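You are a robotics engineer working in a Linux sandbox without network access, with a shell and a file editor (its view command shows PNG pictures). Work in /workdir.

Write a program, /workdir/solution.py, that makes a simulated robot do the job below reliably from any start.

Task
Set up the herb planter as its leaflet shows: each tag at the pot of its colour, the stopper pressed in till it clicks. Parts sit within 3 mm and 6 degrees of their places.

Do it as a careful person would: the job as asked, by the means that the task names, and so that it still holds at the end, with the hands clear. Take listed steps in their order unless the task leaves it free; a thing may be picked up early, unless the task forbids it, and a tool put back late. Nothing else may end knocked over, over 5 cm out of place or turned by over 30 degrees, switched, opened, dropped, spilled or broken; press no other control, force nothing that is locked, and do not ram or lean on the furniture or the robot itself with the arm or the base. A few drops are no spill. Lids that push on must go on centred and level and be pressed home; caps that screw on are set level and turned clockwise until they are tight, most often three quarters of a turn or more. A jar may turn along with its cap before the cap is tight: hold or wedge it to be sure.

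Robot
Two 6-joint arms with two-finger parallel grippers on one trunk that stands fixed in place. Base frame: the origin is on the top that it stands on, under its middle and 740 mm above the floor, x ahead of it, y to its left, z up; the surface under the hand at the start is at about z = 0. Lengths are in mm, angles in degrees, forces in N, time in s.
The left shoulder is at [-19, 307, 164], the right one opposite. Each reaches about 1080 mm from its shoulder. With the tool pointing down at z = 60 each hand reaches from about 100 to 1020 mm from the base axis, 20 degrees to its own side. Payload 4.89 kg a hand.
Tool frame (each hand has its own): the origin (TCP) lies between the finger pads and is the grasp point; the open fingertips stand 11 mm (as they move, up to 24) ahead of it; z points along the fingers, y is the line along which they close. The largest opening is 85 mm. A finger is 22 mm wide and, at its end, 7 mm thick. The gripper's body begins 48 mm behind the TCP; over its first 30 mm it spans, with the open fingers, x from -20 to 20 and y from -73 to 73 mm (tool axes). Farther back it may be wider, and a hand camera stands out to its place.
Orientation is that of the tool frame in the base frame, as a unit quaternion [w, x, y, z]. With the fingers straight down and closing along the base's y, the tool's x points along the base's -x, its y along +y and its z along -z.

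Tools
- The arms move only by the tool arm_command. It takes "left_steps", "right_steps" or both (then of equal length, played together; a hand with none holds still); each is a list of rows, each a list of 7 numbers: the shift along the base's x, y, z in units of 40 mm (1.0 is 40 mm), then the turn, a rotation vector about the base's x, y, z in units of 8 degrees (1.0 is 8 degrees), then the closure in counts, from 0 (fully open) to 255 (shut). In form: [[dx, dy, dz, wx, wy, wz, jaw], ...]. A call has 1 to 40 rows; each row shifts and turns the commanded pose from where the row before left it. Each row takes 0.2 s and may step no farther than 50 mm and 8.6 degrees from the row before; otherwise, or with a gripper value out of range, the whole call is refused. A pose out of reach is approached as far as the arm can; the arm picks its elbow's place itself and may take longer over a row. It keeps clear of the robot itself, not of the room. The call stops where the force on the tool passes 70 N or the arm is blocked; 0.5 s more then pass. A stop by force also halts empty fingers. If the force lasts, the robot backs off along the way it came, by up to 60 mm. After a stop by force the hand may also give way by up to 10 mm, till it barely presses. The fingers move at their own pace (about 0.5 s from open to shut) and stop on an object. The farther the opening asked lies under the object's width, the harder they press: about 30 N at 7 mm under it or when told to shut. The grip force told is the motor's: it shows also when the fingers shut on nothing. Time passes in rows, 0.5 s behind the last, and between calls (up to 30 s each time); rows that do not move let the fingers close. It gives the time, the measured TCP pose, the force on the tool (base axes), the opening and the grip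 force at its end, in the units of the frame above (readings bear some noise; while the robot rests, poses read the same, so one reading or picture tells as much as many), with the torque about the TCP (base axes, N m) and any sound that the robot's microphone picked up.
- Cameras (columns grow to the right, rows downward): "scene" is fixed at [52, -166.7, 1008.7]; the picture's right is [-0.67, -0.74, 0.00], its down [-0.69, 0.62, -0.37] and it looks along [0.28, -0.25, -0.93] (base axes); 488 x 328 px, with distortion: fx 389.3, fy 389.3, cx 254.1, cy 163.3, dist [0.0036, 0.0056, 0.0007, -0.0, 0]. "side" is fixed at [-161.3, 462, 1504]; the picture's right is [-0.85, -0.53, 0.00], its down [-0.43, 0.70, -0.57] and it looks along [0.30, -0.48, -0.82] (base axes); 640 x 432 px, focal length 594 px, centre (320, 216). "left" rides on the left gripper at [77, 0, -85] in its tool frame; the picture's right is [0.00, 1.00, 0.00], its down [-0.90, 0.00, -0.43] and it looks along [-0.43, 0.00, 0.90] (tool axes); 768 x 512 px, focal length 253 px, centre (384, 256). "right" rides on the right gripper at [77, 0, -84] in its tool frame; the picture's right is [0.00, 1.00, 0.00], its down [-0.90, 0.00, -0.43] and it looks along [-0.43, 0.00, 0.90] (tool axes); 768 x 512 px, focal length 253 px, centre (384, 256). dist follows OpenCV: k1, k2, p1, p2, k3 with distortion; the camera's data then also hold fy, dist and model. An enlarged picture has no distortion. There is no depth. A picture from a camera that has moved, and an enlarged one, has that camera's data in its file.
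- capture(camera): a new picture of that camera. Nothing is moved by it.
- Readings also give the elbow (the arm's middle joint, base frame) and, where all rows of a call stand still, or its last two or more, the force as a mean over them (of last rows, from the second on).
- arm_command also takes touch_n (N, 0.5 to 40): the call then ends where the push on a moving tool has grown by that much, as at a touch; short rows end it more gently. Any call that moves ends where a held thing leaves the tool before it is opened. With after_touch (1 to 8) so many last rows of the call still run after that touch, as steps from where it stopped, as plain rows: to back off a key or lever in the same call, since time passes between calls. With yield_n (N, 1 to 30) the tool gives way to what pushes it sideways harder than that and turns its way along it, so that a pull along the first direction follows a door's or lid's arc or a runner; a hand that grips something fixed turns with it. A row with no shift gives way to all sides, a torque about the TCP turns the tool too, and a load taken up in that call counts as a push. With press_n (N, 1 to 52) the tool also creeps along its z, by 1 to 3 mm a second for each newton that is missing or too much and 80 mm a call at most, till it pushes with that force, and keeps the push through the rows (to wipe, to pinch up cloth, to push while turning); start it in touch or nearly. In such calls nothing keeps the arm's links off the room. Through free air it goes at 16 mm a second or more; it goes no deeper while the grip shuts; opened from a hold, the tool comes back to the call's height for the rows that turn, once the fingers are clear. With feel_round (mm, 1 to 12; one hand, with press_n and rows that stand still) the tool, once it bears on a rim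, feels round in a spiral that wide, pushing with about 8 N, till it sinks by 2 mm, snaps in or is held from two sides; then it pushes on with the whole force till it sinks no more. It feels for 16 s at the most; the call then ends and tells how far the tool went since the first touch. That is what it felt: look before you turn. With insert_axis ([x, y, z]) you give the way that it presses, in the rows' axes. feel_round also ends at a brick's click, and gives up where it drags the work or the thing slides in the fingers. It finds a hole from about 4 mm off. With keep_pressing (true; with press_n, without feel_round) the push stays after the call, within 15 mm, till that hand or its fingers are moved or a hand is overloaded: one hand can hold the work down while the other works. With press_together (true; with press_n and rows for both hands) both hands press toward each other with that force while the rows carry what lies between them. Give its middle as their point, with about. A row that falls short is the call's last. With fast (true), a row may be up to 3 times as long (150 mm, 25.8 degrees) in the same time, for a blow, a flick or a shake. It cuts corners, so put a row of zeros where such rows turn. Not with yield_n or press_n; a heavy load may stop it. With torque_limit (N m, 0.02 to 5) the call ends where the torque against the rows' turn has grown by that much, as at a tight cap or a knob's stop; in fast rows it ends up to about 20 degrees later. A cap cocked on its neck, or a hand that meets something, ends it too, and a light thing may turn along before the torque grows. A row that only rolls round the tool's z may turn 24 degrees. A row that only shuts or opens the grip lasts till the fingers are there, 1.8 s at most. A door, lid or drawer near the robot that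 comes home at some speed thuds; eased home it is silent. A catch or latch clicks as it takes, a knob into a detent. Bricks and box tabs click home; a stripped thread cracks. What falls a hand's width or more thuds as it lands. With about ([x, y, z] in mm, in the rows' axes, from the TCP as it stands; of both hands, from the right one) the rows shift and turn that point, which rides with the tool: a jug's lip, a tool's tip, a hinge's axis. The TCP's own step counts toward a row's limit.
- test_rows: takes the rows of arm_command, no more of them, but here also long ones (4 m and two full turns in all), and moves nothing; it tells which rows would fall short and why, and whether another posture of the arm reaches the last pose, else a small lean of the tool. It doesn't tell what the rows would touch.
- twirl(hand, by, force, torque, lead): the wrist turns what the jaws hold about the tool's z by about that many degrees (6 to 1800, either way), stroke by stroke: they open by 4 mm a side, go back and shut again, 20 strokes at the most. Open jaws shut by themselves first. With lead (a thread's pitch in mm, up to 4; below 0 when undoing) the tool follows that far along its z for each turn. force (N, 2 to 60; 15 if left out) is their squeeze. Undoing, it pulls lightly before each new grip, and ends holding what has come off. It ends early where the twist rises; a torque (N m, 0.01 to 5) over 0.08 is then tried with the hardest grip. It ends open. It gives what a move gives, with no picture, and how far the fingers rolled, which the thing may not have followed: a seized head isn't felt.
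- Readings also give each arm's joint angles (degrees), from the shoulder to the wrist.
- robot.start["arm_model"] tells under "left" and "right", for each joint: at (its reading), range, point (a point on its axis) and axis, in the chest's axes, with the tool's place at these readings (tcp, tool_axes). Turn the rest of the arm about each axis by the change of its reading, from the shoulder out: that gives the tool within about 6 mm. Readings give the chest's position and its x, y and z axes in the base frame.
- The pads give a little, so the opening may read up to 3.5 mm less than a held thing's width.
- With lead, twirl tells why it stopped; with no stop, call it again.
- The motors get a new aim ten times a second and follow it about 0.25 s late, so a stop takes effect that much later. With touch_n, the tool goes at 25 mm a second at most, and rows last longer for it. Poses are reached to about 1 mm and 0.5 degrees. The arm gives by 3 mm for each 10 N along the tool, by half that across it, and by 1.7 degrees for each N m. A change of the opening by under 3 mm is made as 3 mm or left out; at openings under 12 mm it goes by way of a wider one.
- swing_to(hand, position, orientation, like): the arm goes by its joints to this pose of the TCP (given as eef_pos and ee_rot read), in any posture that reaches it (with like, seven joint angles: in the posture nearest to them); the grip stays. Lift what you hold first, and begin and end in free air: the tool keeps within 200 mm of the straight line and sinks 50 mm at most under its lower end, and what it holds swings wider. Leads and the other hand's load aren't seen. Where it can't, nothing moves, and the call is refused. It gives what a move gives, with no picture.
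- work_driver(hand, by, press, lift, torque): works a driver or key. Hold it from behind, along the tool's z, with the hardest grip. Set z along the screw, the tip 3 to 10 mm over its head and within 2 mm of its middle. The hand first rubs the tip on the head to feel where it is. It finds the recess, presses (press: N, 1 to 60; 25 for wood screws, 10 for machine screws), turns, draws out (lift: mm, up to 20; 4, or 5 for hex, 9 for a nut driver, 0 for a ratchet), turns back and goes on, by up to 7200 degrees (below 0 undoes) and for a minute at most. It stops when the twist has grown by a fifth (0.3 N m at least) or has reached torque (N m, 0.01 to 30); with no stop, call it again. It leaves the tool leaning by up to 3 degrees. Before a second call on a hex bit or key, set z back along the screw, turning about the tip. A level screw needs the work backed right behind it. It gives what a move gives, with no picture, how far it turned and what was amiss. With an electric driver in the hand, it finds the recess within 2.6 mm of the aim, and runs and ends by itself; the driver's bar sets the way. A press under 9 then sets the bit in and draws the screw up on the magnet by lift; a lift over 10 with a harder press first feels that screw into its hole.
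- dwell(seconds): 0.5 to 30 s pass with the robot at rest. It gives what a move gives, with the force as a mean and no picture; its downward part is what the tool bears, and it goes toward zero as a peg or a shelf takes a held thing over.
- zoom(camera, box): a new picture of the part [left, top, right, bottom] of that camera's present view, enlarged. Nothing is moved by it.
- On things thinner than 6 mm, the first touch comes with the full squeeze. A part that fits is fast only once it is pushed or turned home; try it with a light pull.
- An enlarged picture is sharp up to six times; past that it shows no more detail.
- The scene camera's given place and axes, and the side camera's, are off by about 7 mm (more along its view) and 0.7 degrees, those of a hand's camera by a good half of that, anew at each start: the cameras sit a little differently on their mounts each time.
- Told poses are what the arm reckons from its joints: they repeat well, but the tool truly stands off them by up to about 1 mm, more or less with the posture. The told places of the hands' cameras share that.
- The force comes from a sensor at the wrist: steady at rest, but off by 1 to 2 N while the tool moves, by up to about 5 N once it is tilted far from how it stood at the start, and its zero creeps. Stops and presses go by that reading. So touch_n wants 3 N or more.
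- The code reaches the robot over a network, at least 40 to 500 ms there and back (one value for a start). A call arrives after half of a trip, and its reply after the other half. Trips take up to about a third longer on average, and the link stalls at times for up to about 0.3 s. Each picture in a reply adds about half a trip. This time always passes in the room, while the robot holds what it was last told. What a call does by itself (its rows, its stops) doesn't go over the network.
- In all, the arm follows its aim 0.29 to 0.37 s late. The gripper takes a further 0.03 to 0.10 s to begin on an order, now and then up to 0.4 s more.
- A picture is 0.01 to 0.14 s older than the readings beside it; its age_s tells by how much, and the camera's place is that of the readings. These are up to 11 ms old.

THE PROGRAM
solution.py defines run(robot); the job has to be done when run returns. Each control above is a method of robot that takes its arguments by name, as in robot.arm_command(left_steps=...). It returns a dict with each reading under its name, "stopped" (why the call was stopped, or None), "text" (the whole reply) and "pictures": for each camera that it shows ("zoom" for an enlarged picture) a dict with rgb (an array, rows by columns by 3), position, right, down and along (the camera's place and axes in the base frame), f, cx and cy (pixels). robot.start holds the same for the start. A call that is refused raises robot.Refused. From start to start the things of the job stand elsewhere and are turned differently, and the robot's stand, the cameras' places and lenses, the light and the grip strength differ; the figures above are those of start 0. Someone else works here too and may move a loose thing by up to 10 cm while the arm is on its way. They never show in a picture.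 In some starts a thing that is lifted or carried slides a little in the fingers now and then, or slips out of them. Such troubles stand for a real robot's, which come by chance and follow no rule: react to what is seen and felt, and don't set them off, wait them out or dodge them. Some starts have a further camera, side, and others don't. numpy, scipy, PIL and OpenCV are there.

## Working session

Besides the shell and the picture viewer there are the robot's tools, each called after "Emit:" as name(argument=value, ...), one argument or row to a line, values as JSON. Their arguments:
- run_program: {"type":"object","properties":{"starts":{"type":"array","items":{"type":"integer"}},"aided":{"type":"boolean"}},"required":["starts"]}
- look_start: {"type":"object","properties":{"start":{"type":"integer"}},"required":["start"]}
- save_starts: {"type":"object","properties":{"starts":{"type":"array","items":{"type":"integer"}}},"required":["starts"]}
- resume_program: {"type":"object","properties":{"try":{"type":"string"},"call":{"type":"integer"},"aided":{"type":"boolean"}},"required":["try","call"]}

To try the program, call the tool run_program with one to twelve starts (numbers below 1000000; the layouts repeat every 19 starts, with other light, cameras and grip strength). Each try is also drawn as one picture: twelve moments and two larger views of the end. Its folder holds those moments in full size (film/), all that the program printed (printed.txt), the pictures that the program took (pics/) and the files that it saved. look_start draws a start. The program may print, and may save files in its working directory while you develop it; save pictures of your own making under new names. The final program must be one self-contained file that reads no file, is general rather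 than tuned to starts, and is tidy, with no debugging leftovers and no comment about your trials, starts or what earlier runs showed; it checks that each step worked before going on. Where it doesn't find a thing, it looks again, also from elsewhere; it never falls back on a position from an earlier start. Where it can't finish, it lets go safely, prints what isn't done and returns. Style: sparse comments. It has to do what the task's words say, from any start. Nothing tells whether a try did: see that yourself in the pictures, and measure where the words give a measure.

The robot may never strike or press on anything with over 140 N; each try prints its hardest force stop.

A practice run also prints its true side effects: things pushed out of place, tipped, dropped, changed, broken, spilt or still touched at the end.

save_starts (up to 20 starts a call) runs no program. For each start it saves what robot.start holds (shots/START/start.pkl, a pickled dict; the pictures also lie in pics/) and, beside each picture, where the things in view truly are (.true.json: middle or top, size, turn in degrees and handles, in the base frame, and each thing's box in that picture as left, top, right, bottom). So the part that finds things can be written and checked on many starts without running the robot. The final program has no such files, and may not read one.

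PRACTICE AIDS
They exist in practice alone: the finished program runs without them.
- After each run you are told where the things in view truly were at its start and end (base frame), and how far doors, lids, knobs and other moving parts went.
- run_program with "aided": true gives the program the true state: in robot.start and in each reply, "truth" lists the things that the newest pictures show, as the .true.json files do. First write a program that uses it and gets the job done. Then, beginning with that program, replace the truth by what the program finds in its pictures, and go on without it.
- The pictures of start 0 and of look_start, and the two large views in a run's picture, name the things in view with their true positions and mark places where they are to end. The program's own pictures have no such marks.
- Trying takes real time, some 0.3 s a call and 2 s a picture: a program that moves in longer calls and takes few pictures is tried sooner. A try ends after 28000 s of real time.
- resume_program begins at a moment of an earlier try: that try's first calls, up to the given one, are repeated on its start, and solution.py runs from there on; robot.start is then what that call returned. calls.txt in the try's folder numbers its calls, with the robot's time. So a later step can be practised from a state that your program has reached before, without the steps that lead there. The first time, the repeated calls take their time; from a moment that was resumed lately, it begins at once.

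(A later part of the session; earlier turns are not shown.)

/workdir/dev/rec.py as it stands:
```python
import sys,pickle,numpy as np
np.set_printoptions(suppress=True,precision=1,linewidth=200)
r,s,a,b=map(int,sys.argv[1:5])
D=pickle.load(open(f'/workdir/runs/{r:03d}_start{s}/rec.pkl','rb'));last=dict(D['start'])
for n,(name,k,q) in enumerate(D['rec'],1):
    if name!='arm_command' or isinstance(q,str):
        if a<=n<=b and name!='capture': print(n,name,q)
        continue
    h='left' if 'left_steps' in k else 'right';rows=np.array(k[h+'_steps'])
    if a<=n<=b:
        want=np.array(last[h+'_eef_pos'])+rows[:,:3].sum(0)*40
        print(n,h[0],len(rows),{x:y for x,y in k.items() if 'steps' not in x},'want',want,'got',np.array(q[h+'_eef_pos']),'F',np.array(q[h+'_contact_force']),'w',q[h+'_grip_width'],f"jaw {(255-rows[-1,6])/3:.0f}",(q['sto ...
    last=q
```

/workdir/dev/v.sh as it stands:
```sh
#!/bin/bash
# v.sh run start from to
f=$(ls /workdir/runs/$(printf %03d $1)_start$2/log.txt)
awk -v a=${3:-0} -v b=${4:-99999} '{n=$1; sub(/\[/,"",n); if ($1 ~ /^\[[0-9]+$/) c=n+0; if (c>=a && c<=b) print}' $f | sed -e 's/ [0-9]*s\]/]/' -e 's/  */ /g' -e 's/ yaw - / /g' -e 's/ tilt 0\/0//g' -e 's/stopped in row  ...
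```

```bash
cd /workdir && dev/v.sh 18 0 17
```

```text
[17] calibrated deck right [1.2 0.9 3.8 0.1 -0.3 -0.4]
[17] identify thyme tag 0.23 [237.4 -554.9 27. ] | err [0.4 1.1 -0. ] yaw 0.6
[17] identify basil tag 0.36 [238.8 -609.7 27. ] | err [0.8 1.3 -0. ] yaw 0.7
[17] identify chive tag 0.23 [239.9 -664.5 27. ] | err [0.9 1.5 -0. ] yaw 0.2
[17] identify holder 0.87 [270.6 -609. 11.5] | err [0.6 1. -0.5] yaw 0.2
[17] identify stopper 0.62 [417.3 -744.5 12. ] | err [0.3 1.5 0. ]
[17] identify gauge tube 0.46 [373.9 -726.3 31. ] | err [-0.1 0.7 0. ]
[17] identify float 0.45 [300.5 -608.3 41. ] | err [0.5 0.7 -0. ]
[17] SURVEY walls [array([0. , -994.1]), array([948.5, 0. ])] rel -435.5676615802264 315.48171171241444 mount [1. 0.9 3.7 0.1 -0.2 -0.4]
[17] tank [433. -358.6 34.4] | err [-0. 1.4 0.4] yaw 0.0
[17] leaflet [629.5 -401.1 132.5] | err [-2.5 -7.1 -0.5] yaw 0.3
[17] holder [270.8 -609. 11.4] | err [0.8 1. -0.6] yaw 0.2
[17] deck [302.5 -354.4 8.4] | err [0.5 0.6 -0.6] yaw 0.4
[17] stopper [417.5 -744.4 12. ] | err [0.5 1.6 0. ]
[17] gauge tube [374.1 -726.2 31. ] | err [0.1 0.8 0. ]
[17] float [300.6 -608.3 41. ] | err [0.6 0.7 -0. ]
[17] basil pot [309.1 -115.3 45.9] | err [0.1 0.7 -0.1]
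[17] chive pot [426.8 -143.7 56.9] | err [0.8 1.3 -0.1]
[17] thyme pot [161.2 -204. 43.9] | err [-0.8 0. -0.1]
[17] thyme tag [237.5 -554.9 27. ] | err [0.5 1.1 -0. ] yaw 0.5
[17] basil tag [239. -609.7 27. ] | err [1. 1.3 -0. ] yaw 0.6
[17] chive tag [240.1 -664.4 27. ] | err [1.1 1.6 -0. ] yaw 0.2
[17] PLAN deck right cost 1.2 lean -10 w21 hand [5. 12.1 35.1] to tank [433. -358.6 60.9]
[20] refresh deck 0.96 [302.8 -354. 8.3] | err [0.8 1. -0.7] yaw 0.4
[23] refresh deck 0.95 [302.7 -354.1 8.1] | err [0.7 0.9 -0.9] yaw 0.4
[24] closed deck 20.9
[27] held deck [0.87, 0.72] [-0.7 -0.1 0.2 0.2 0.1 0.1] | err [0.7 0.6 -0.8] yaw -0.1 
[27] refresh tank 0.77 [433.6 -358.4 34.2] | err [0.6 1.6 0.2] yaw 0.0
[29] held deck [0.97, 0.82] [-0.2 0.1 -0.5 -0.1 -0.1 0. ] | err [0.8 0.3 -0.7] yaw -0.1 
[31] lowered deck -0.1 [0.1 0.1 -0.9]
[34] check deck [0.98] [0.1 -0.2 -0.1 0.1 0. 0.3] | err [1.1 0.6 -0.9] yaw 0.0 | err [0.3 1.7 0.2] yaw -0.3
[34] PLAN stopper right cost 1.8 lean -40 w24 hand [0. -6.9 35.7] to deck [413.1 -464.4 68.7]
[37] refresh stopper 0.91 [417.7 -744.5 12. ] | err [0.7 1.5 0. ]
[40] refresh stopper 0.88 [417.7 -744.5 12. ] | err [0.7 1.5 0. ]
[41] closed stopper 22.9
[44] held stopper [0.62, 0.52] [0.2 0.3 0. -0.1 0. 0. ] | err [1. -0.6 0.3] tilt 0/1 
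[44] refresh deck 0.98 [433.2 -358.7 68.9] | err [1.2 0.3 -1.1] yaw 0.0
[46] held stopper [0.84, 0.74] [0.4 0.1 -0. -0. 0.1 0. ] | err [0.6 -0.1 -0.5] tilt 0/1 
[46] refresh deck 0.98 [433.4 -358.6 68.8] | err [1.4 0.4 -1.2] yaw 0.0
[48] lowered stopper 1.8 [3.2 -0.5 2.6]
[49] >> None ['heard: snap']
[50] pushed stopper 0.5 True [-1.2 -0.9 34.4]
[52] Fitting the stopper: the right hand fell short: None
[56] check stopper [0.94] [-0. 0.1 -0.1 -0. 0. -0. ] | err [0.9 0.9 -0.7] | err [0.5 1. -1.1] yaw 0.2
[56] PLAN gauge tube right cost 1.0 lean 20 w22 hand [0. 6.1 73.5] to deck [454.8 -464. 37.5]
[59] refresh gauge tube 0.79 [374. -726.3 31. ] | err [-0. 0.7 0. ]
[62] refresh gauge tube 0.80 [373.9 -726.4 31. ] | err [-0.1 0.6 0. ]
[63] closed gauge tube 21.1
[66] held gauge tube [0.61, 0.56] [0.1 -0.5 0.2 0.1 0. -0. ] | err [-0.3 0.3 -0.1] tilt 0/1 
[66] refresh deck 0.99 [433.2 -358.1 69.2] | err [0.2 0.9 -0.8] yaw 0.2
[68] held gauge tube [0.6, 0.51] [0.2 0.1 -0. -0. 0. -0. ] | err [-0.6 0.3 -0.4] tilt 0/1 
[68] refresh deck 0.98 [433.1 -358. 69.1] | err [0.1 1. -0.9] yaw 0.2
[70] lowered gauge tube 0.6 [-1.2 -0.9 -0.1]
[73] check gauge tube [0.7, 0.28, 0.26, 0.23, 0.2] [-0. 0. 0.3 -0.1 -0.3 0. ] | err [0.1 -0.2 0.1] | err [0.4 0.6 -0.7] yaw 0.3
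[73] PLAN float right cost 0.7 lean -0 w14 hand [0. 0. 83.5] to deck [455. -464.3 43.7]
[76] refresh float 0.66 [300.6 -608.6 41. ] | err [0.6 0.4 -0. ]
[79] refresh float 0.76 [300.5 -608.9 40.9] | err [0.5 0.1 -0.1]
[80] closed float 14.1
[83] held float [0.82, 0.69] [0. 0.2 -0. -0.1 -0. -0. ] | err [-0.2 0.9 -0.4] tilt 0/1 
[83] refresh deck 0.97 [433.4 -358.9 69. ] | err [0.4 0.1 -1. ] yaw 0.3
[85] held float [0.81, 0.7] [-0.1 -0.1 0. -0.1 -0. -0. ] | err [-0. 0.3 -0.3] tilt 0/1 
[85] refresh deck 0.98 [433.3 -358.8 69.1] | err [0.3 0.2 -0.9] yaw 0.3
[87] lowered float 0.4 [0.2 -0.2 0.6]
[90] check float [0.71] [0. -0. 0.2 0.1 0.2 -0. ] | err [-0.3 1. -0.4] | err [0.2 0.1 -1. ] yaw 0.3
[90] PLAN basil pot right cost 1.0 lean -0 w56 hand [0. 0. 66.9] to deck [441.8 -258.9 33.6]
[93] refresh basil pot 0.86 [309.1 -115.6 45.9] | err [0.1 0.4 -0.1]
[96] refresh basil pot 0.80 [309.2 -115.5 46.1] | err [0.2 0.5 0.1]
[97] closed basil pot 55.2
[100] held basil pot [0.63, 0.39] [0.5 0.6 -0.1 0.4 0. -0. ] | err [0.4 0.3 -0.6] 
[100] refresh deck 0.89 [433.8 -358.7 69.1] | err [0.8 0.3 -0.9] yaw 0.3
[102] held basil pot [0.78, 0.36] [0.3 0.9 -0. 0.2 0. 0. ] | err [-0. 0.1 0.3] 
[102] refresh deck 0.87 [433.8 -358.5 69. ] | err [0.8 0.5 -1. ] yaw 0.3
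[104] lowered basil pot 0.1 [-0.5 0.3 0.9]
[107] check basil pot [0.9] [-0.2 0.2 0.3 -0.2 -0. -0. ] | err [0.7 0.5 0.2] | err [0.9 0.3 -0.8] yaw 0.3
[107] PLAN chive pot right cost 1.0 lean -0 w56 hand [0. 0. 66.9] to deck [442.8 -328.7 33.7]
[110] refresh chive pot 0.70 [426.6 -144.2 57. ] | err [0.6 0.8 0. ]
[113] refresh chive pot 0.81 [426.4 -144.4 57.2] | err [0.4 0.6 0.2]
[114] closed chive pot 55.2
[117] held chive pot [0.73, 0.36] [-0.3 0.4 0. 0.3 0.1 -0. ] | err [0.2 0. 0.5] 
[117] refresh deck 0.96 [433.6 -359. 69.1] | err [0.6 -0. -0.9] yaw 0.3
[119] held chive pot [0.77, 0.39] [0.2 0.2 -0. 0.1 -0.1 0. ] | err [0.3 0.2 0.6] 
[119] refresh deck 0.96 [433.6 -359.2 68.9] | err [0.6 -0.2 -1.1] yaw 0.3
[121] lowered chive pot 1.0 [0.1 0.3 0.6]
[124] check chive pot [0.92] [0.2 0.5 0.3 0.3 0.1 -0. ] | err [-0.4 0.6 -0.2] | err [0.6 -0.1 -1.1] yaw 0.3
[124] PLAN thyme pot right cost 1.6 lean -10 w56 hand [0. -2.1 67.8] to deck [442.8 -399. 33.4]
[127] refresh thyme pot 0.81 [162. -203.6 44. ] | err [-0. 0.4 -0. ]
[130] refresh thyme pot 0.89 [162.4 -203.3 44. ] | err [0.4 0.7 0. ]
[131] closed thyme pot 55.2
[134] held thyme pot [0.77, 0.55] [0.2 0.1 0. 0.3 0. 0. ] | err [-0.3 1.3 -0.9] 
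[134] refresh deck 0.96 [433.5 -358.3 68.9] | err [0.5 0.7 -1.1] yaw 0.3
[136] held thyme pot [0.74, 0.6] [0.4 0.2 -0. 0.2 0. -0. ] | err [0.2 0.6 -0.3] tilt 1/0 
[136] refresh deck 0.94 [433.3 -358.1 68.9] | err [0.3 0.9 -1.1] yaw 0.3
[138] lowered thyme pot 0.7 [0.2 -0.2 0.6]
[141] check thyme pot [0.88] [-0.1 0.4 0.2 -0.2 -0. -0. ] | err [0.4 1.2 -0.2] | err [0.6 1. -1.1] yaw 0.4
[141] PLAN thyme tag right cost 1.6 lean 10 w40 hand [0. 2.9 54. ] to deck [400.8 -398.2 59.4]
[144] refresh thyme tag 0.60 [237.5 -554.9 26.9] | err [0.5 1.1 -0.1] yaw 0.5
[144] rival thyme tag 0.12 [237.6 -555.3 27. ] | err [0.6 0.7 -0. ] yaw 0.5 0.21 0.97
[147] refresh thyme tag 0.57 [237.5 -554.9 27. ] | err [0.5 1.1 -0. ] yaw 0.5
[147] rival thyme tag 0.09 [191.1 -541. 2.4] | err [-45.9 15. -24.6] yaw 68.4 tilt 90/0 0.05 0.94
[148] closed thyme tag 40.0
[151] held thyme tag [0.56, 0.51] [0.2 -0.6 0.2 0.1 -0. -0.1] | err [0.3 0.5 -0.6] yaw 0.2 tilt 0/1 
[151] refresh deck 0.97 [433.7 -358.3 69.1] | err [0.7 0.7 -0.9] yaw 0.3
[153] held thyme tag [0.5, 0.47] [0.1 -0.6 0.1 -0.1 -0. -0. ] | err [0.3 0.4 -0.3] yaw 0.1 
[153] refresh deck 0.97 [433.7 -358.2 69.1] | err [0.7 0.8 -0.9] yaw 0.3
[155] lowered thyme tag 17.5 [-1.2 -0.9 0.3]
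[156] >> it sank and bears again, or is held from two sides []
[156] felt thyme tag 0.4 it sank and bears again, or is held from two sides
[159] check thyme tag [0.87] [-0.2 0.2 0.2 -0.1 -0. -0.1] | err [0.2 0.8 -0.1] yaw 0.1 | err [-0.1 0.7 -0.8] yaw 0.2
[159] PLAN basil tag right cost 1.6 lean 10 w40 hand [0. 2.9 54. ] to deck [400.5 -258.4 59.7]
[162] refresh basil tag 0.56 [238.8 -609.9 27.1] | err [0.8 1.1 0.1] yaw 0.6
[162] rival basil tag 0.38 [238.5 -610.6 27. ] | err [0.5 0.4 -0. ] yaw -0.0 0.55 0.97
[165] refresh basil tag 0.56 [238.8 -610. 27. ] | err [0.8 1. 0. ] yaw 0.5
[165] rival basil tag 0.11 [194. -609.4 2.4] | err [-44. 1.6 -24.6] yaw -66.5 tilt 90/0 0.07 0.94
[166] closed basil tag 40.0
[169] held basil tag [0.44, 0.63] [0.7 -0.7 -0.1 1.4 -0.1 0. ] | err [0.6 -0.1 -0.3] yaw 0.8 tilt 1/1 
[169] refresh deck 0.97 [434. -358.4 69.3] | err [-0. 0.6 -0.7] yaw 0.2
[171] held basil tag [0.67, 0.74] [0.5 -1.3 -0.6 -1.6 -0.1 -0. ] | err [1. 1. -0.5] yaw 0.3 tilt 2/1 
[171] refresh deck 0.96 [433.9 -358.4 69.2] | err [-0.1 0.6 -0.8] yaw 0.2
[173] lowered basil tag -0.4 [-0.3 -0.6 -0.1]
[176] check basil tag [0.89] [0.1 0.1 -0.2 0.1 0.1 -0.3] | err [0.7 1.3 -0.4] yaw -0.1 | err [0. 0.6 -0.7] yaw 0.2
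[176] PLAN chive tag right cost 1.0 lean -0 w40 hand [0. 0. 54.1] to deck [400.9 -328.5 59.7]
[179] refresh chive tag 0.61 [239.8 -664.6 26.9] | err [0.8 2.4 -0.1] yaw 0.2
[182] refresh chive tag 0.64 [239.7 -664.9 26.8] | err [0.7 2.1 -0.2] yaw 0.2
[183] closed chive tag 40.0
[186] held chive tag [0.68, 0.54] [0. -0.1 -0. -0.3 -0. -0. ] | err [0.1 -0.3 -0.4] yaw 0.1 tilt 1/1 
[186] refresh deck 0.96 [433.9 -358.3 69.2] | err [-0.1 0.7 -0.8] yaw 0.2
[188] held chive tag [0.65, 0.75] [0.9 -0.8 -0.5 -0.2 -0.2 -0.1] | err [1.2 0.8 -0.9] yaw -0.0 tilt 0/1 
[188] refresh deck 0.94 [434.1 -358.4 69.2] | err [0.1 0.6 -0.8] yaw 0.3
[190] lowered chive tag -0.4 [-0.3 -0.2 0.2]
[193] check chive tag [0.89] [0. 0.2 -0.1 0.2 0.1 -0.1] | err [1. 1.5 -0.6] yaw -0.8 | err [0.1 0.7 -1. ] yaw 0.3
[194] The planter is set up.
[194] cpu 60
```

View /workdir/runs/018_start0/film.png

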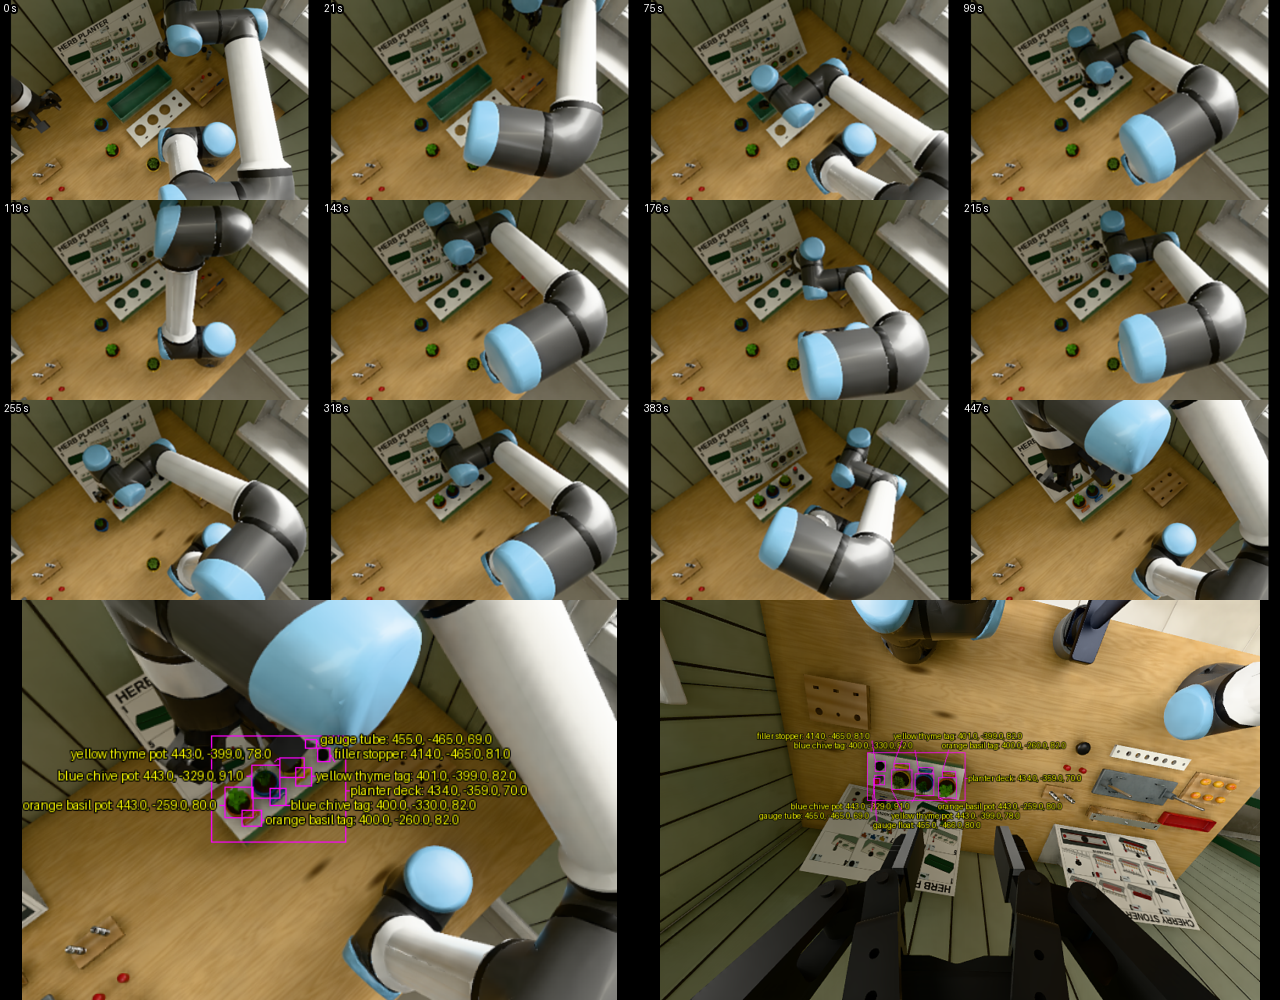

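```bash
cd /workdir && python dev/rec.py 18 0 47 53; dev/v.sh 18 41 18 | grep -v "refresh deck 0.9" | cut -c1-170
```

```text
47 r 2 {} want [ 420.9 -466.5  116.5] got [ 421.8 -466.5  116.8] F [3.5 0.  0.9] w 24.9 jaw 10  
48 r 6 {'touch_n': 5} want [ 421.8 -466.5  100.4] got [ 421.7 -466.7  106.2] F [ 3.2 -0.5  2.6] w 24.9 jaw 10 stopped in row 6 (right hand): the force on the to 
49 r 10 {'press_n': 36, 'insert_axis': [0, 0, -1]} want [ 421.7 -466.7  106.2] got [ 422.1 -466.9  104.8] F [-1.4 -0.8 34.3] w 24.9 jaw 10  ['heard: snap']
50 r 1 {} want [ 422.1 -466.9  104.8] got [ 422.1 -466.9  104.8] F [-1.2 -0.9 34.4] w 24.9 jaw 10  
51 r 3 {} want [ 422.1 -466.9  104.8] got [ 422.4 -466.9  104.8] F [ 2.8 -0.5  1.9] w 36.3 jaw 36  
52 r 4 {} want [ 422.4 -466.9  134.2] got [ 420.9 -466.7  124.2] F [2.4 0.  1. ] w 36.3 jaw 36  
53 r 12 {} want [ 456.6 -428.3  184.2] got [ 457.1 -428.8  184. ] F [ 0.3 -0.3 -0.6] w 36.3 jaw 36  
[24] closed deck 20.8
[27] held deck [0.79, 0.68] [-0.7 -0.4 0.2 0.2 0.2 0.2] | err [0.3 0.8 -0.6] yaw 0.2 
[27] refresh tank 0.81 [432.8 -159.2 34.4] | err [-0.2 0.8 0.4] yaw 0.2
[29] held deck [0.93, 0.79] [-0.2 0.1 -0.1 0. -0.1 -0. ] | err [-0.5 0.7 -0.5] yaw 0.2 
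[31] lowered deck 0.0 [-0.3 -0.1 -1.5]
[34] check deck [0.96] [0.1 1.1 -0. 0.1 -0. -0.3] | err [0.4 0.7 -0.7] yaw 0.2 | err [-0.7 0.8 0.3] yaw 0.5
[34] PLAN stopper right cost 2.5 lean -60 w24 hand [0. -14.2 36.2] to deck [413.7 -265.3 68.8]
[37] refresh stopper 0.92 [366. -551.1 11.9] | err [1. 1.9 -0.1]
[40] refresh stopper 0.85 [366. -550.9 11.9] | err [1. 2.1 -0.1]
[41] closed stopper 22.0
[44] held stopper [0.41, 0.33] [-0. 0.9 0.1 -0.1 0. -0. ] | err [0.9 -0.7 -0.3] 
[46] held stopper [0.75, 0.62] [0.4 0.1 0. -0. 0. 0. ] | err [1.1 -0.5 -0.1] 
[48] lowered stopper 2.0 [0.9 2.1 1.2]
[49] >> None ['heard: snap']
[50] pushed stopper 0.7 True [-0.4 1.5 36. ]
[52] Fitting the stopper: the right hand fell short: None
[56] check stopper [0.95] [0.1 0.1 -0.2 -0. 0. -0. ] | err [-0.3 1.5 -0.7] | err [-0.7 0.6 -0.8] yaw 0.2
[56] PLAN gauge tube right cost 0.2 lean -0 w22 hand [0. 0. 74.2] to deck [454.6 -265.3 37.6]
[59] refresh gauge tube 0.92 [324.2 -300.5 31. ] | err [0.2 0.5 0. ]
[62] refresh gauge tube 0.83 [324.3 -300.6 31.1] | err [0.3 0.4 0.1]
[63] closed gauge tube 20.4
[66] held gauge tube [0.54, 0.43] [0.1 0.1 -0. 0. 0.1 0. ] | err [-0.1 0.9 -0.1] tilt 0/1 
[68] held gauge tube [0.74, 0.66] [0.1 0.2 -0. 0.1 0.1 0. ] | err [-0.5 0.5 0.5] 
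[70] lowered gauge tube 0.4 [0.1 -0.1 0.8]
[73] check gauge tube [0.85] [-0.1 0.1 0.3 -0.2 -0.3 -0. ] | err [-0.1 0.9 -0.1] | err [-0.6 0.6 -0.8] yaw 0.2
[73] PLAN float right cost 1.1 lean -10 w14 hand [0. -2.9 86.3] to deck [454.7 -265.4 43.6]
[76] refresh float 0.81 [370.7 -423.8 41. ] | err [-0.3 1.2 0. ]
[80] refresh float 0.85 [370.7 -424.1 41. ] | err [-0.3 0.9 0. ]
[81] closed float 13.6
[84] held float [0.8, 0.71] [-0. 0. 0. 0. 0.1 0. ] | err [0.2 0.4 -0.2] tilt 0/1 
[86] held float [0.43, 0.46] [0.3 0.3 -0.5 0.1 0.4 0. ] | err [-0.1 1. -0.7] tilt 1/1 
[88] lowered float -0.2 [0.1 0. 1. ]
[91] check float [0.8] [-0. -0. -0.1 -0.1 -0.2 0. ] | err [-0.2 0.4 -0.2] | err [-0.6 0.2 -0.6] yaw 0.2
[91] PLAN basil pot right cost 1.1 lean -0 w56 hand [0. 0. 66.9] to deck [442.1 -59.7 34. ]
[94] refresh basil pot 0.32 [245.2 222.8 45.9] | err [-0.8 2.8 -0.1]
[94] rival basil pot 0.16 [245.7 224. 45.8] | err [-0.3 4. -0.2] 0.7 0.18
[97] refresh basil pot 0.31 [245.4 222.4 45.8] | err [-0.6 2.4 -0.2]
[97] rival basil pot 0.43 [245.2 220.3 45.9] | err [-0.8 0.3 -0.1] 0.86 0.37
[98] closed basil pot 56.0
[101] held basil pot [0.73, 0.36] [-0.1 2. -0.1 0.8 0.1 -0. ] | err [0.7 0.9 -0.2] tilt 1/0 
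[103] held basil pot [0.73, 0.37] [0.2 0.5 -0. 0.2 0. -0. ] | err [0.6 1.6 0. ] tilt 0/1 
[105] lowered basil pot 0.1 [-0.2 0.1 0.2]
[108] check basil pot [0.88] [0.2 -0.4 -0.1 0. 0.1 -0. ] | err [0.4 1.5 -0.2] | err [0.3 0.7 -0.8] yaw 0.3
[108] PLAN chive pot right cost 1.1 lean -0 w56 hand [0. 0. 66.9] to deck [442.2 -129.3 33.7]
[111] refresh chive pot 0.71 [421.3 114.1 57. ] | err [0.3 1.1 0. ]
[114] refresh chive pot 0.86 [421.2 114.1 57.3] | err [0.2 1.1 0.3]
[115] closed chive pot 54.8
[118] held chive pot [0.7, 0.42] [0. 1.1 -0.1 0.5 -0. 0. ] | err [-0.6 1.7 5. ] 
[120] held chive pot [0.75, 0.44] [0.1 0.6 -0. 0.2 -0. -0. ] | err [-0.5 2.5 4.7] tilt 0/1 
[122] lowered chive pot 4.6 [-0.2 0.4 1.1]
[123] felt chive pot 4.8 None
[126] held chive pot [0.66, 0.46] [-0. 0.6 -0.1 0.2 0. -0. ] | err [-0.5 2.7 4.7] 
[128] held chive pot [0.7, 0.43] [0. -0.1 -0. -0.1 0. -0. ] | err [-0.4 2.9 4.2] 
[130] lowered chive pot 4.9 [-0.2 0.1 0.2]
[131] >> it sank and bears again, or is held from two sides []
[131] felt chive pot 5.0 it sank and bears again, or is held from two sides
[134] held chive pot [0.78, 0.44] [-0.1 -0.2 -0. -0. 0.1 0. ] | err [-0.4 2.6 4.5] 
[136] held chive pot [0.7, 0.5] [-0. 0.4 -0.1 0.1 0. -0. ] | err [-0.4 2.9 4. ] 
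[138] lowered chive pot 4.8 [-0.4 0.2 1. ]
[139] >> it sank and bears again, or is held from two sides []
[139] felt chive pot 5.2 it sank and bears again, or is held from two sides
[142] held chive pot [0.68, 0.43] [0.1 0.3 -0. 0.3 0. 0. ] | err [0.2 2.1 3.9] 
[144] held chive pot [0.75, 0.42] [-0.2 -0.4 0. -0.1 0.1 -0. ] | err [-0.3 2.4 3.9] 
[146] lowered chive pot 4.6 [0.3 0.6 0.3]
[147] >> it sank and bears again, or is held from two sides []
[147] felt chive pot 4.5 it sank and bears again, or is held from two sides
[150] held chive pot [0.63, 0.47] [0.1 0.6 -0. 0.3 -0. -0. ] | err [0.1 2.4 4. ] 
[152] held chive pot [0.74, 0.43] [0. -0.2 -0. -0.2 0. -0. ] | err [0.3 2.4 4.4] 
[154] lowered chive pot 4.6 [-0.1 -0.3 0.9]
[155] felt chive pot 4.6 None
[158] held chive pot [0.75, 0.44] [0.1 0.1 0. 0.4 -0.1 -0. ] | err [-0.1 3. 4.4] 
[160] held chive pot [0.72, 0.43] [0. -0.2 0. 0.1 -0. 0. ] | err [-0.4 2.7 4.5] 
[162] lowered chive pot 8.9 [0.5 2.4 -1.1]
[163] felt chive pot 4.5 None
[164] Fitting the chive pot: the chive pot did not go in
[166] held chive pot [0.78, 0.41] [0.1 0.1 -0.1 -0.1 -0. -0. ] | err [-1.2 1.9 3.4] 
[168] held chive pot [0.79, 0.42] [0. 0.1 -0.1 -0.1 0. 0. ] | err [-0.9 2.1 4.2] 
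[170] lowered chive pot 3.7 [-0.4 0.1 1. ]
[174] identify chive pot 0.42 [421.8 112.6 56.9] | err [-0.2 0.6 -0.1]
[174] PLAN chive pot right cost 1.8 lean -20 w56 hand [0. -5.9 69.1] to deck [441.1 -129.6 33.4]
[177] refresh chive pot 0.93 [421.8 112.7 56.9] | err [-0.2 0.7 -0.1]
[180] refresh chive pot 0.85 [421.4 112.6 57. ] | err [-0.6 0.6 -0. ]
[181] closed chive pot 55.5
[184] held chive pot [0.79, 0.66] [0.1 -0.7 0. -0.2 -0. -0. ] | err [-0.7 0.8 0.1] 
[184] refresh deck 0.44 [431.6 -159.8 68.9] | err [1.6 1.2 -1.1] yaw -1.2
[184] rival deck 0.68 [429.2 -160.3 68.9] | err [-0.8 0.7 -1.1] yaw 0.0 0.88 0.94
[186] held chive pot [0.75, 0.68] [-0.1 -0.2 -0. -0.1 0. 0. ] | err [-0.3 1.3 -0.3] 
[186] refresh deck 0.61 [430.6 -159.9 69.1] | err [0.6 1.1 -0.9] yaw -1.3
[188] lowered chive pot 0.6 [-0.2 0.1 0.1]
[191] check chive pot [0.94] [0.1 0.5 0.1 0.1 0.1 -0. ] | err [-0.1 0.9 -0.3] | err [-0.1 1. -1. ] yaw -0.2
[191] PLAN thyme pot right cost 1.1 lean -0 w56 hand [0. 0. 66.9] to deck [439.5 -199.9 33.5]
[194] refresh thyme pot 0.90 [292. 104.6 44.1] | err [0. 0.6 0.1]
[197] refresh thyme pot 0.87 [291.7 104.7 44.3] | err [-0.3 0.7 0.3]
[198] closed thyme pot 56.0
[201] held thyme pot [0.71, 0.42] [0.5 0.2 -0. 0.2 0. -0. ] | err [-0.5 0.8 0.8] 
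[203] held thyme pot [0.8, 0.37] [0.1 0.2 0. 0.2 0. -0. ] | err [-0.2 1.2 0.5] tilt 1/0 
[205] lowered thyme pot 0.8 [-0.5 0.3 0.5]
[208] check thyme pot [0.93] [-0.2 -0.1 0.4 -0.1 -0.3 0. ] | err [-0.6 0.2 0.4] | err [-0.2 0.6 -0.8] yaw -0.2
[208] PLAN thyme tag right cost 1.7 lean -0 w40 hand [0. 0. 54.1] to deck [397.4 -200.8 59.7]
[211] refresh thyme tag 0.90 [311.8 -365.5 26.9] | err [-0.2 1.5 -0.1] yaw 0.4
[214] refresh thyme tag 0.78 [311.8 -365.6 26.9] | err [-0.2 1.4 -0.1] yaw 0.4
[215] closed thyme tag 40.0
[218] held thyme tag [0.78, 0.7] [0.2 -0.1 -0. -0.2 -0. -0.1] | err [0.2 0.6 -0.1] yaw 0.7 tilt 1/2 
[220] held thyme tag [0.84, 0.71] [0.2 -0.1 -0. 0. -0. -0. ] | err [0.3 0.3 -0.3] yaw 0.7 tilt 0/1 
[222] lowered thyme tag 0.5 [-0.5 -0.2 0.6]
[225] check thyme tag [0.9] [-0.3 0.2 0.1 0.1 -0. -0.5] | err [0.3 0.8 -0.2] yaw 0.3 | err [0.5 0.9 -0.8] yaw -0.2
[225] PLAN basil tag left cost 2.2 lean -0 w40 hand [0. 0. 54.1] to deck [396.2 -60.5 59.7]
[232] calibrated deck left [-1.5 0.1 2.9 -0.1 -0.4 -0.2]
[235] refresh basil tag 0.66 [308.9 -420.5 26.9] | err [-0.1 1.5 -0.1] yaw 0.4
[238] refresh basil tag 0.59 [308.7 -420.5 26.8] | err [-0.3 1.5 -0.2] yaw 0.4
[238] rival basil tag 0.41 [308.3 -420.8 27. ] | err [-0.7 1.2 -0. ] yaw -0.4 0.67 0.93
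[239] closed basil tag 40.0
[242] held basil tag [0.37, 0.61] [0.4 -0.8 -3.6 -0.8 -0.1 0. ] | err [0.5 0.2 -0.2] yaw -0.3 tilt 1/0 
[244] held basil tag [0.67, 0.72] [0.3 -0.2 -1.9 1.3 0. 0. ] | err [1.7 0.7 -2.2] yaw -0.3 tilt 1/1 
[246] lowered basil tag -1.2 [0.3 0.3 0.9]
[249] check basil tag [0.85] [0.1 0.1 -0.2 0.2 0.1 -0.2] | err [0.9 0.7 -0.8] yaw 0.7 | err [0.3 0.3 -1.1] yaw -0.2
[249] PLAN chive tag left cost 3.0 lean -30 w5 hand [23.5 -0. 54.2] to deck [396.9 -131.2 59.4]
[252] refresh chive tag 0.64 [305.8 -475.3 27. ] | err [-0.2 1.7 -0. ] yaw 0.3
[255] refresh chive tag 0.68 [305.9 -475.4 27. ] | err [-0.1 1.6 -0. ] yaw 0.2
[256] closed chive tag 4.8
[259] held chive tag [0.52, 0.51] [-0. 0.1 0. -0.1 -0. -0.2] | err [0.2 -0.9 1.7] yaw -0.0 tilt 0/2 
[259] refresh deck 0.89 [430.2 -160.7 68.9] | err [0.2 0.3 -1.1] yaw -0.1
[261] held chive tag [0.73, 0.7] [-0.1 0. 0. -0.1 -0. -0.2] | err [-0.2 -1.8 1.3] yaw -0.7 tilt 0/2 
[261] refresh deck 0.84 [430.2 -160.8 68.8] | err [0.2 0.2 -1.2] yaw -0.2
[263] lowered chive tag 19.7 [1. -0.3 -0.8]
[264] felt chive tag 1.4 None
[267] check chive tag [0.51, 0.53, 0.54, 0.52, 0.49] [0.1 -0.7 6. -2.4 0.2 0.5] | err [-0.8 -0.3 5.3] yaw -0.8 tilt 2/0 | err [-0.6 0.3 -1.1] yaw -0.3
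[271] check chive tag [0.64, 0.47, 0.46, 0.17, 0.28] [-0.3 0.3 0.5 0.2 -0.2 0.6] | err [-0.4 0.2 0. ] yaw -0.7 | err [-0.2 0.3 -1. ] yaw -0.3
[272] The planter is set up.
[272] cpu 74
```

```bash
cd /workdir && dev/v.sh 18 40 18 | grep -v "refresh deck 0.9" | cut -c1-150; python dev/rec.py 18 41 120 123
```

```text
[23] refresh deck 0.85 [192.2 -171.9 8.4] | err [1.2 1.1 -0.6] yaw 0.5
[24] closed deck 20.8
[27] held deck [0.83, 0.67] [-0.1 0.9 -0.2 -0.2 -0.1 -0.1] | err [0.3 -0.3 -0.5] yaw -0.2 
[27] refresh tank 0.91 [433.9 -159.6 34.4] | err [0.9 0.4 0.4] yaw 0.1
[29] held deck [0.87, 0.74] [-0.5 0.2 0.1 0. 0.1 0.1] | err [0.3 0.9 -0.2] yaw -0.2 
[31] lowered deck 0.4 [-1. -1.1 0.6]
[34] check deck [0.94] [-0.2 -0.1 0.3 0.1 -0.1 0.2] | err [1.1 0.6 -0.4] yaw 0.2 | err [1.2 0.4 0.4] yaw -0.0
[34] PLAN stopper left cost 4.7 lean -30 w24 hand [0. -3.8 41. ] to deck [414.4 -265.5 68.9]
[41] calibrated deck left [-0.8 1.2 0.7 0.2 -0.4 0.5]
[44] refresh stopper 0.43 [396.6 -474. 12. ] | err [0.6 0. 0. ]
[44] rival stopper 0.40 [395.8 -474.1 12. ] | err [-0.2 -0.1 0. ] 0.66 0.96
[47] refresh stopper 0.60 [396.2 -474. 12. ] | err [0.2 0. 0. ]
[47] rival stopper 0.40 [395.9 -473.9 12. ] | err [-0.1 0.1 0. ] 0.71 0.97
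[48] closed stopper 22.4
[51] held stopper [0.63, 0.58] [0. -0.2 -0. -0. 0. 0. ] | err [0.6 -0.4 0. ] tilt 0/1 
[53] held stopper [0.9, 0.76] [0. -0.1 0. 0.1 -0. -0. ] | err [0.2 -0.4 0.3] tilt 0/1 
[55] lowered stopper 1.5 [0.3 0.4 1.3]
[56] >> None ['heard: snap']
[57] pushed stopper 0.2 True [-2.8 10.4 35.8]
[59] Fitting the stopper: the left hand fell short: None
[63] check stopper [0.95] [-0. 0. -0.2 -0. 0. -0. ] | err [0.4 0.8 -0.1] | err [0.8 0.8 -0.4] yaw 0.3
[63] PLAN gauge tube right cost 1.4 lean -60 w22 hand [0. -16.8 66.4] to deck [455.4 -266. 38.1]
[67] refresh gauge tube 0.84 [334.9 -549.7 30.9] | err [0.9 0.3 -0.1]
[70] refresh gauge tube 0.86 [335.1 -549.4 30.8] | err [1.1 0.6 -0.2]
[71] closed gauge tube 21.1
[74] held gauge tube [0.86, 0.69] [-0. 0.2 0.1 -0.2 -0.1 -0. ] | err [1.2 1.8 -0.2] tilt 0/1 
[74] refresh deck 0.57 [433.8 -159.9 69.6] | err [0.8 1.1 -0.4] yaw 0.7
[74] rival deck 0.08 [448.9 -229.1 69.5] | err [15.9 -68.1 -0.5] yaw -70.0 0.55 0.0
[76] held gauge tube [0.83, 0.71] [0. 0. 0. -0.1 -0.1 -0. ] | err [1.6 0.9 -0.6] tilt 0/1 
[76] refresh deck 0.56 [433.8 -159.8 69.6] | err [0.8 1.2 -0.4] yaw 0.7
[76] rival deck 0.00 [434.5 -159. 69.6] | err [1.5 2. -0.4] yaw 0.3 0.62 0.0
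[78] lowered gauge tube 0.1 [2.3 -0.7 1.7]
[81] check gauge tube [0.84] [0. 0. 0. -0.2 0.1 -0. ] | err [0.8 1.6 -0. ] | err [0.8 1.5 -0.5] yaw 0.5
[81] PLAN float left cost 0.8 lean -10 w14 hand [0. -2.9 86.3] to deck [455.7 -265.3 43.9]
[86] refresh float 0.79 [358.9 -427.2 41. ] | err [0.9 -0.2 0. ]
[89] refresh float 0.68 [358.7 -427.4 41.1] | err [0.7 -0.4 0.1]
[90] closed float 13.4
[93] held float [0.79, 0.66] [0.1 -0.1 0. -0. 0. 0. ] | err [0.6 -0. 0.5] 
[95] held float [0.79, 0.63] [-0. -0.1 0. 0. 0. -0. ] | err [0.5 0.1 0.3] tilt 0/1 
[97] lowered float 0.4 [0.1 0. 0.3]
[100] check float [0.77] [-0. -0. 0.1 0. 0.1 -0. ] | err [0.9 0.3 -0.2] | err [0.8 0.2 -0.8] yaw 0.1
[100] PLAN basil pot right cost 1.1 lean -0 w56 hand [0. 0. 66.9] to deck [442.6 -60.7 33.7]
[104] refresh basil pot 0.53 [370.2 187.2 45.9] | err [1.2 4.2 -0.1]
[104] rival basil pot 0.13 [370.5 187.3 45.9] | err [1.5 4.3 -0.1] 0.58 0.15
[107] refresh basil pot 0.44 [370.4 187.2 45.9] | err [1.4 4.2 -0.1]
[107] rival basil pot 0.33 [370.1 184.4 45.9] | err [1.1 1.4 -0.1] 0.72 0.28
[108] closed basil pot 56.0
[111] held basil pot [0.48, 0.4] [-0.1 -0.5 0.1 0.3 -0. 0. ] | err [4.1 2.3 -0.1] 
[113] held basil pot [0.41, 0.35] [-0. 0. -0. 0. 0. -0.] | err [4.6 2.9 0.2] 
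[115] lowered basil pot 7.6 [1.3 -0.5 -1. ]
[116] >> it sank and bears again, or is held from two sides []
[116] felt basil pot -0.2 it sank and bears again, or is held from two sides
[119] check basil pot [0.54, 0.45, 0.58, 0.22, 0.23] [-0.4 -2.2 13.1 0.3 0.9 -0. ] | err [0.9 0.8 12.7] tilt 1/0 | err [2. 0.1 -1. ] yaw -1.2
[123] check basil pot [0.88] [0.2 0.2 -0.2 0. 0.2 -0. ] | err [0.7 1.1 -0.3] | err [0.9 0.3 -0.8] yaw -0.2
[123] PLAN chive pot right cost 1.0 lean -0 w56 hand [0. 0. 66.9] to deck [439.5 -128.6 33.7]
[126] refresh chive pot 0.64 [422.2 77.5 56.9] | err [1.2 1.5 -0.1]
[129] refresh chive pot 0.71 [422. 77.1 57.1] | err [1. 1.1 0.1]
[130] closed chive pot 54.7
[133] held chive pot [0.78, 0.35] [0.1 0.4 0.1 0.2 -0.1 0. ] | err [0.9 1. -0.1] 
[135] held chive pot [0.76, 0.36] [0.1 0.5 0. 0.1 -0.1 0. ] | err [0.3 0.3 -0. ] tilt 0/1 
[137] lowered chive pot 0.2 [-1.3 -1.5 1. ]
[140] check chive pot [0.85] [-0.8 -0. -0.2 -0. 0.2 -0. ] | err [0.3 0.1 -0.2] | err [0.8 0.4 -0.6] yaw -0.1
[140] PLAN thyme pot right cost 1.1 lean -0 w56 hand [0. 0. 66.9] to deck [440.5 -198.4 33.9]
[143] refresh thyme pot 0.82 [333. 59.6 43.9] | err [1. 0.6 -0.1]
[146] refresh thyme pot 0.76 [332.9 59.7 43.9] | err [0.9 0.7 -0.1]
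[147] closed thyme pot 56.0
[150] held thyme pot [0.69, 0.68] [0.1 0.1 0. 0.4 -0. -0. ] | err [0.4 0.1 -0.2] tilt 1/0 
[152] held thyme pot [0.69, 0.41] [0. 0.6 -0. 0.2 0. -0. ] | err [0.8 1. -0.4] tilt 0/1 
[154] lowered thyme pot -0.0 [-0.3 -0.7 0.4]
[157] check thyme pot [0.87] [-0. 0.2 -0. -0.1 -0.1 0. ] | err [0.9 1. 0. ] | err [1. 0.7 -0.6] yaw -0.1
[157] PLAN thyme tag left cost 0.8 lean -0 w40 hand [0. 0. 54.1] to deck [398.6 -198.8 59.8]
[162] refresh thyme tag 0.67 [305.2 -363.8 27.1] | err [1.2 0.2 0.1] yaw 0.2
[165] refresh thyme tag 0.71 [305.1 -363.9 27.2] | err [1.1 0.1 0.2] yaw 0.2
[166] closed thyme tag 40.0
[169] held thyme tag [0.86, 0.75] [-0.1 -0.3 0. -0.2 0. -0. ] | err [1.1 0. 0.5] yaw -0.4 
[171] held thyme tag [0.91, 0.77] [-0. 0.1 -0.1 -0.2 0. 0. ] | err [0.2 0.1 -0.3] yaw 0.1 
[173] lowered thyme tag 16.9 [-0.3 0.7 -0.9]
[174] >> it sank and bears again, or is held from two sides []
[174] felt thyme tag 0.3 it sank and bears again, or is held from two sides
[177] check thyme tag [0.78] [-0.1 0. -0.1 -0. -0.1 -0.1] | err [0.9 0.2 -0.3] yaw -0.3 | err [0.3 0.5 -0.7] yaw -0.2
[177] PLAN basil tag left cost 1.4 lean -0 w40 hand [0. 0. 54.1] to deck [395.8 -59. 59.7]
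[180] refresh basil tag 0.56 [297.6 -418.5 27. ] | err [0.6 0.5 -0. ] yaw 0.6
[180] rival basil tag 0.26 [296.8 -419.3 27. ] | err [-0.2 -0.3 -0. ] yaw -0.2 0.38 0.97
[183] refresh basil tag 0.59 [297.5 -418.6 27. ] | err [0.5 0.4 0. ] yaw 0.6
[183] rival basil tag 0.08 [297.3 -419.1 27. ] | err [0.3 -0.1 -0. ] yaw 0.2 0.12 0.93
[184] closed basil tag 40.0
[187] held basil tag [0.92, 0.78] [-0.1 -0.2 -0.1 -0.3 0. -0.1] | err [0.9 0.5 -0.2] yaw 0.3 
[189] held basil tag [0.8, 0.75] [-0. -0.4 0.1 0. -0. -0.2] | err [-0.2 0.2 -0.3] yaw 0.1 tilt 0/1 
[191] lowered basil tag 0.1 [0.3 0. 0.5]
[194] check basil tag [0.87] [0. 0. -0.2 -0. 0. -0.2] | err [0.8 -0.2 -0.3] yaw 0.7 | err [0.4 0.4 -0.5] yaw -0.1
[194] PLAN chive tag left cost 3.0 lean -30 w5 hand [23.5 -0. 54.2] to deck [396.9 -129.2 59.9]
[198] refresh chive tag 0.34 [289.9 -472.5 27. ] | err [0.9 1.5 0. ] yaw 0.5
[198] rival chive tag 0.55 [288.9 -473.2 27. ] | err [-0.1 0.8 -0. ] yaw 0.1 0.65 0.91
[201] refresh chive tag 0.70 [289.4 -472.4 27. ] | err [0.4 1.6 0. ] yaw 0.4
[202] closed chive tag 4.8
[205] held chive tag [0.75, 0.62] [-0.2 0. 0. -0.1 -0.1 -0.3] | err [0.4 -1.2 -0.4] yaw -0.3 
[205] refresh deck 0.88 [430.6 -158.7 69.4] | err [0.6 0.3 -0.6] yaw -0.3
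[207] held chive tag [0.7, 0.52] [-0.3 -0.1 0. -0.1 -0.1 -0.1] | err [0.2 -0.8 0.1] yaw -0.5 
[207] refresh deck 0.88 [430.5 -158.8 69.4] | err [0.5 0.2 -0.6] yaw -0.2
[209] lowered chive tag 17.1 [0.3 0.5 0.4]
[210] felt chive tag 0.3 None
[213] check chive tag [0.61, 0.79, 0.71, 0.72, 0.57] [0.7 1.5 2.9 0.7 0.8 -0.5] | err [0.9 1. 2.8] yaw -0.2 tilt 1/0 | err [-0.2 1.1 -0.6] yaw -0.6
[217] check chive tag [0.81] [0.3 0.2 0.3 -0.1 0.3 -0.3] | err [0.1 0.9 0.5] yaw 0.5 | err [0.3 0.7 -0.2] yaw -0.1
[218] The planter is set up.
[218] cpu 73
121 r 2 {} want [ 442.1 -131.2  147.1] got [ 442.2 -131.5  146.9] F [-0.2 -0.1 -0.6] w 54.8 jaw 42  
122 r 17 {'touch_n': 5} want [ 442.2 -131.5   96.1] got [ 442.3 -130.8  104.7] F [-0.2  0.4  1.1] w 54.8 jaw 42 stopped in row 16 (right hand): the force on the t 
123 r 3 {'press_n': 10, 'insert_axis': [0, 0, -1], 'feel_round': 4} want [ 442.3 -130.8  104.7] got [ 442.8 -128.   104.9] F [-3.9 -2.2  7.2] w 54.8 jaw 42  
```

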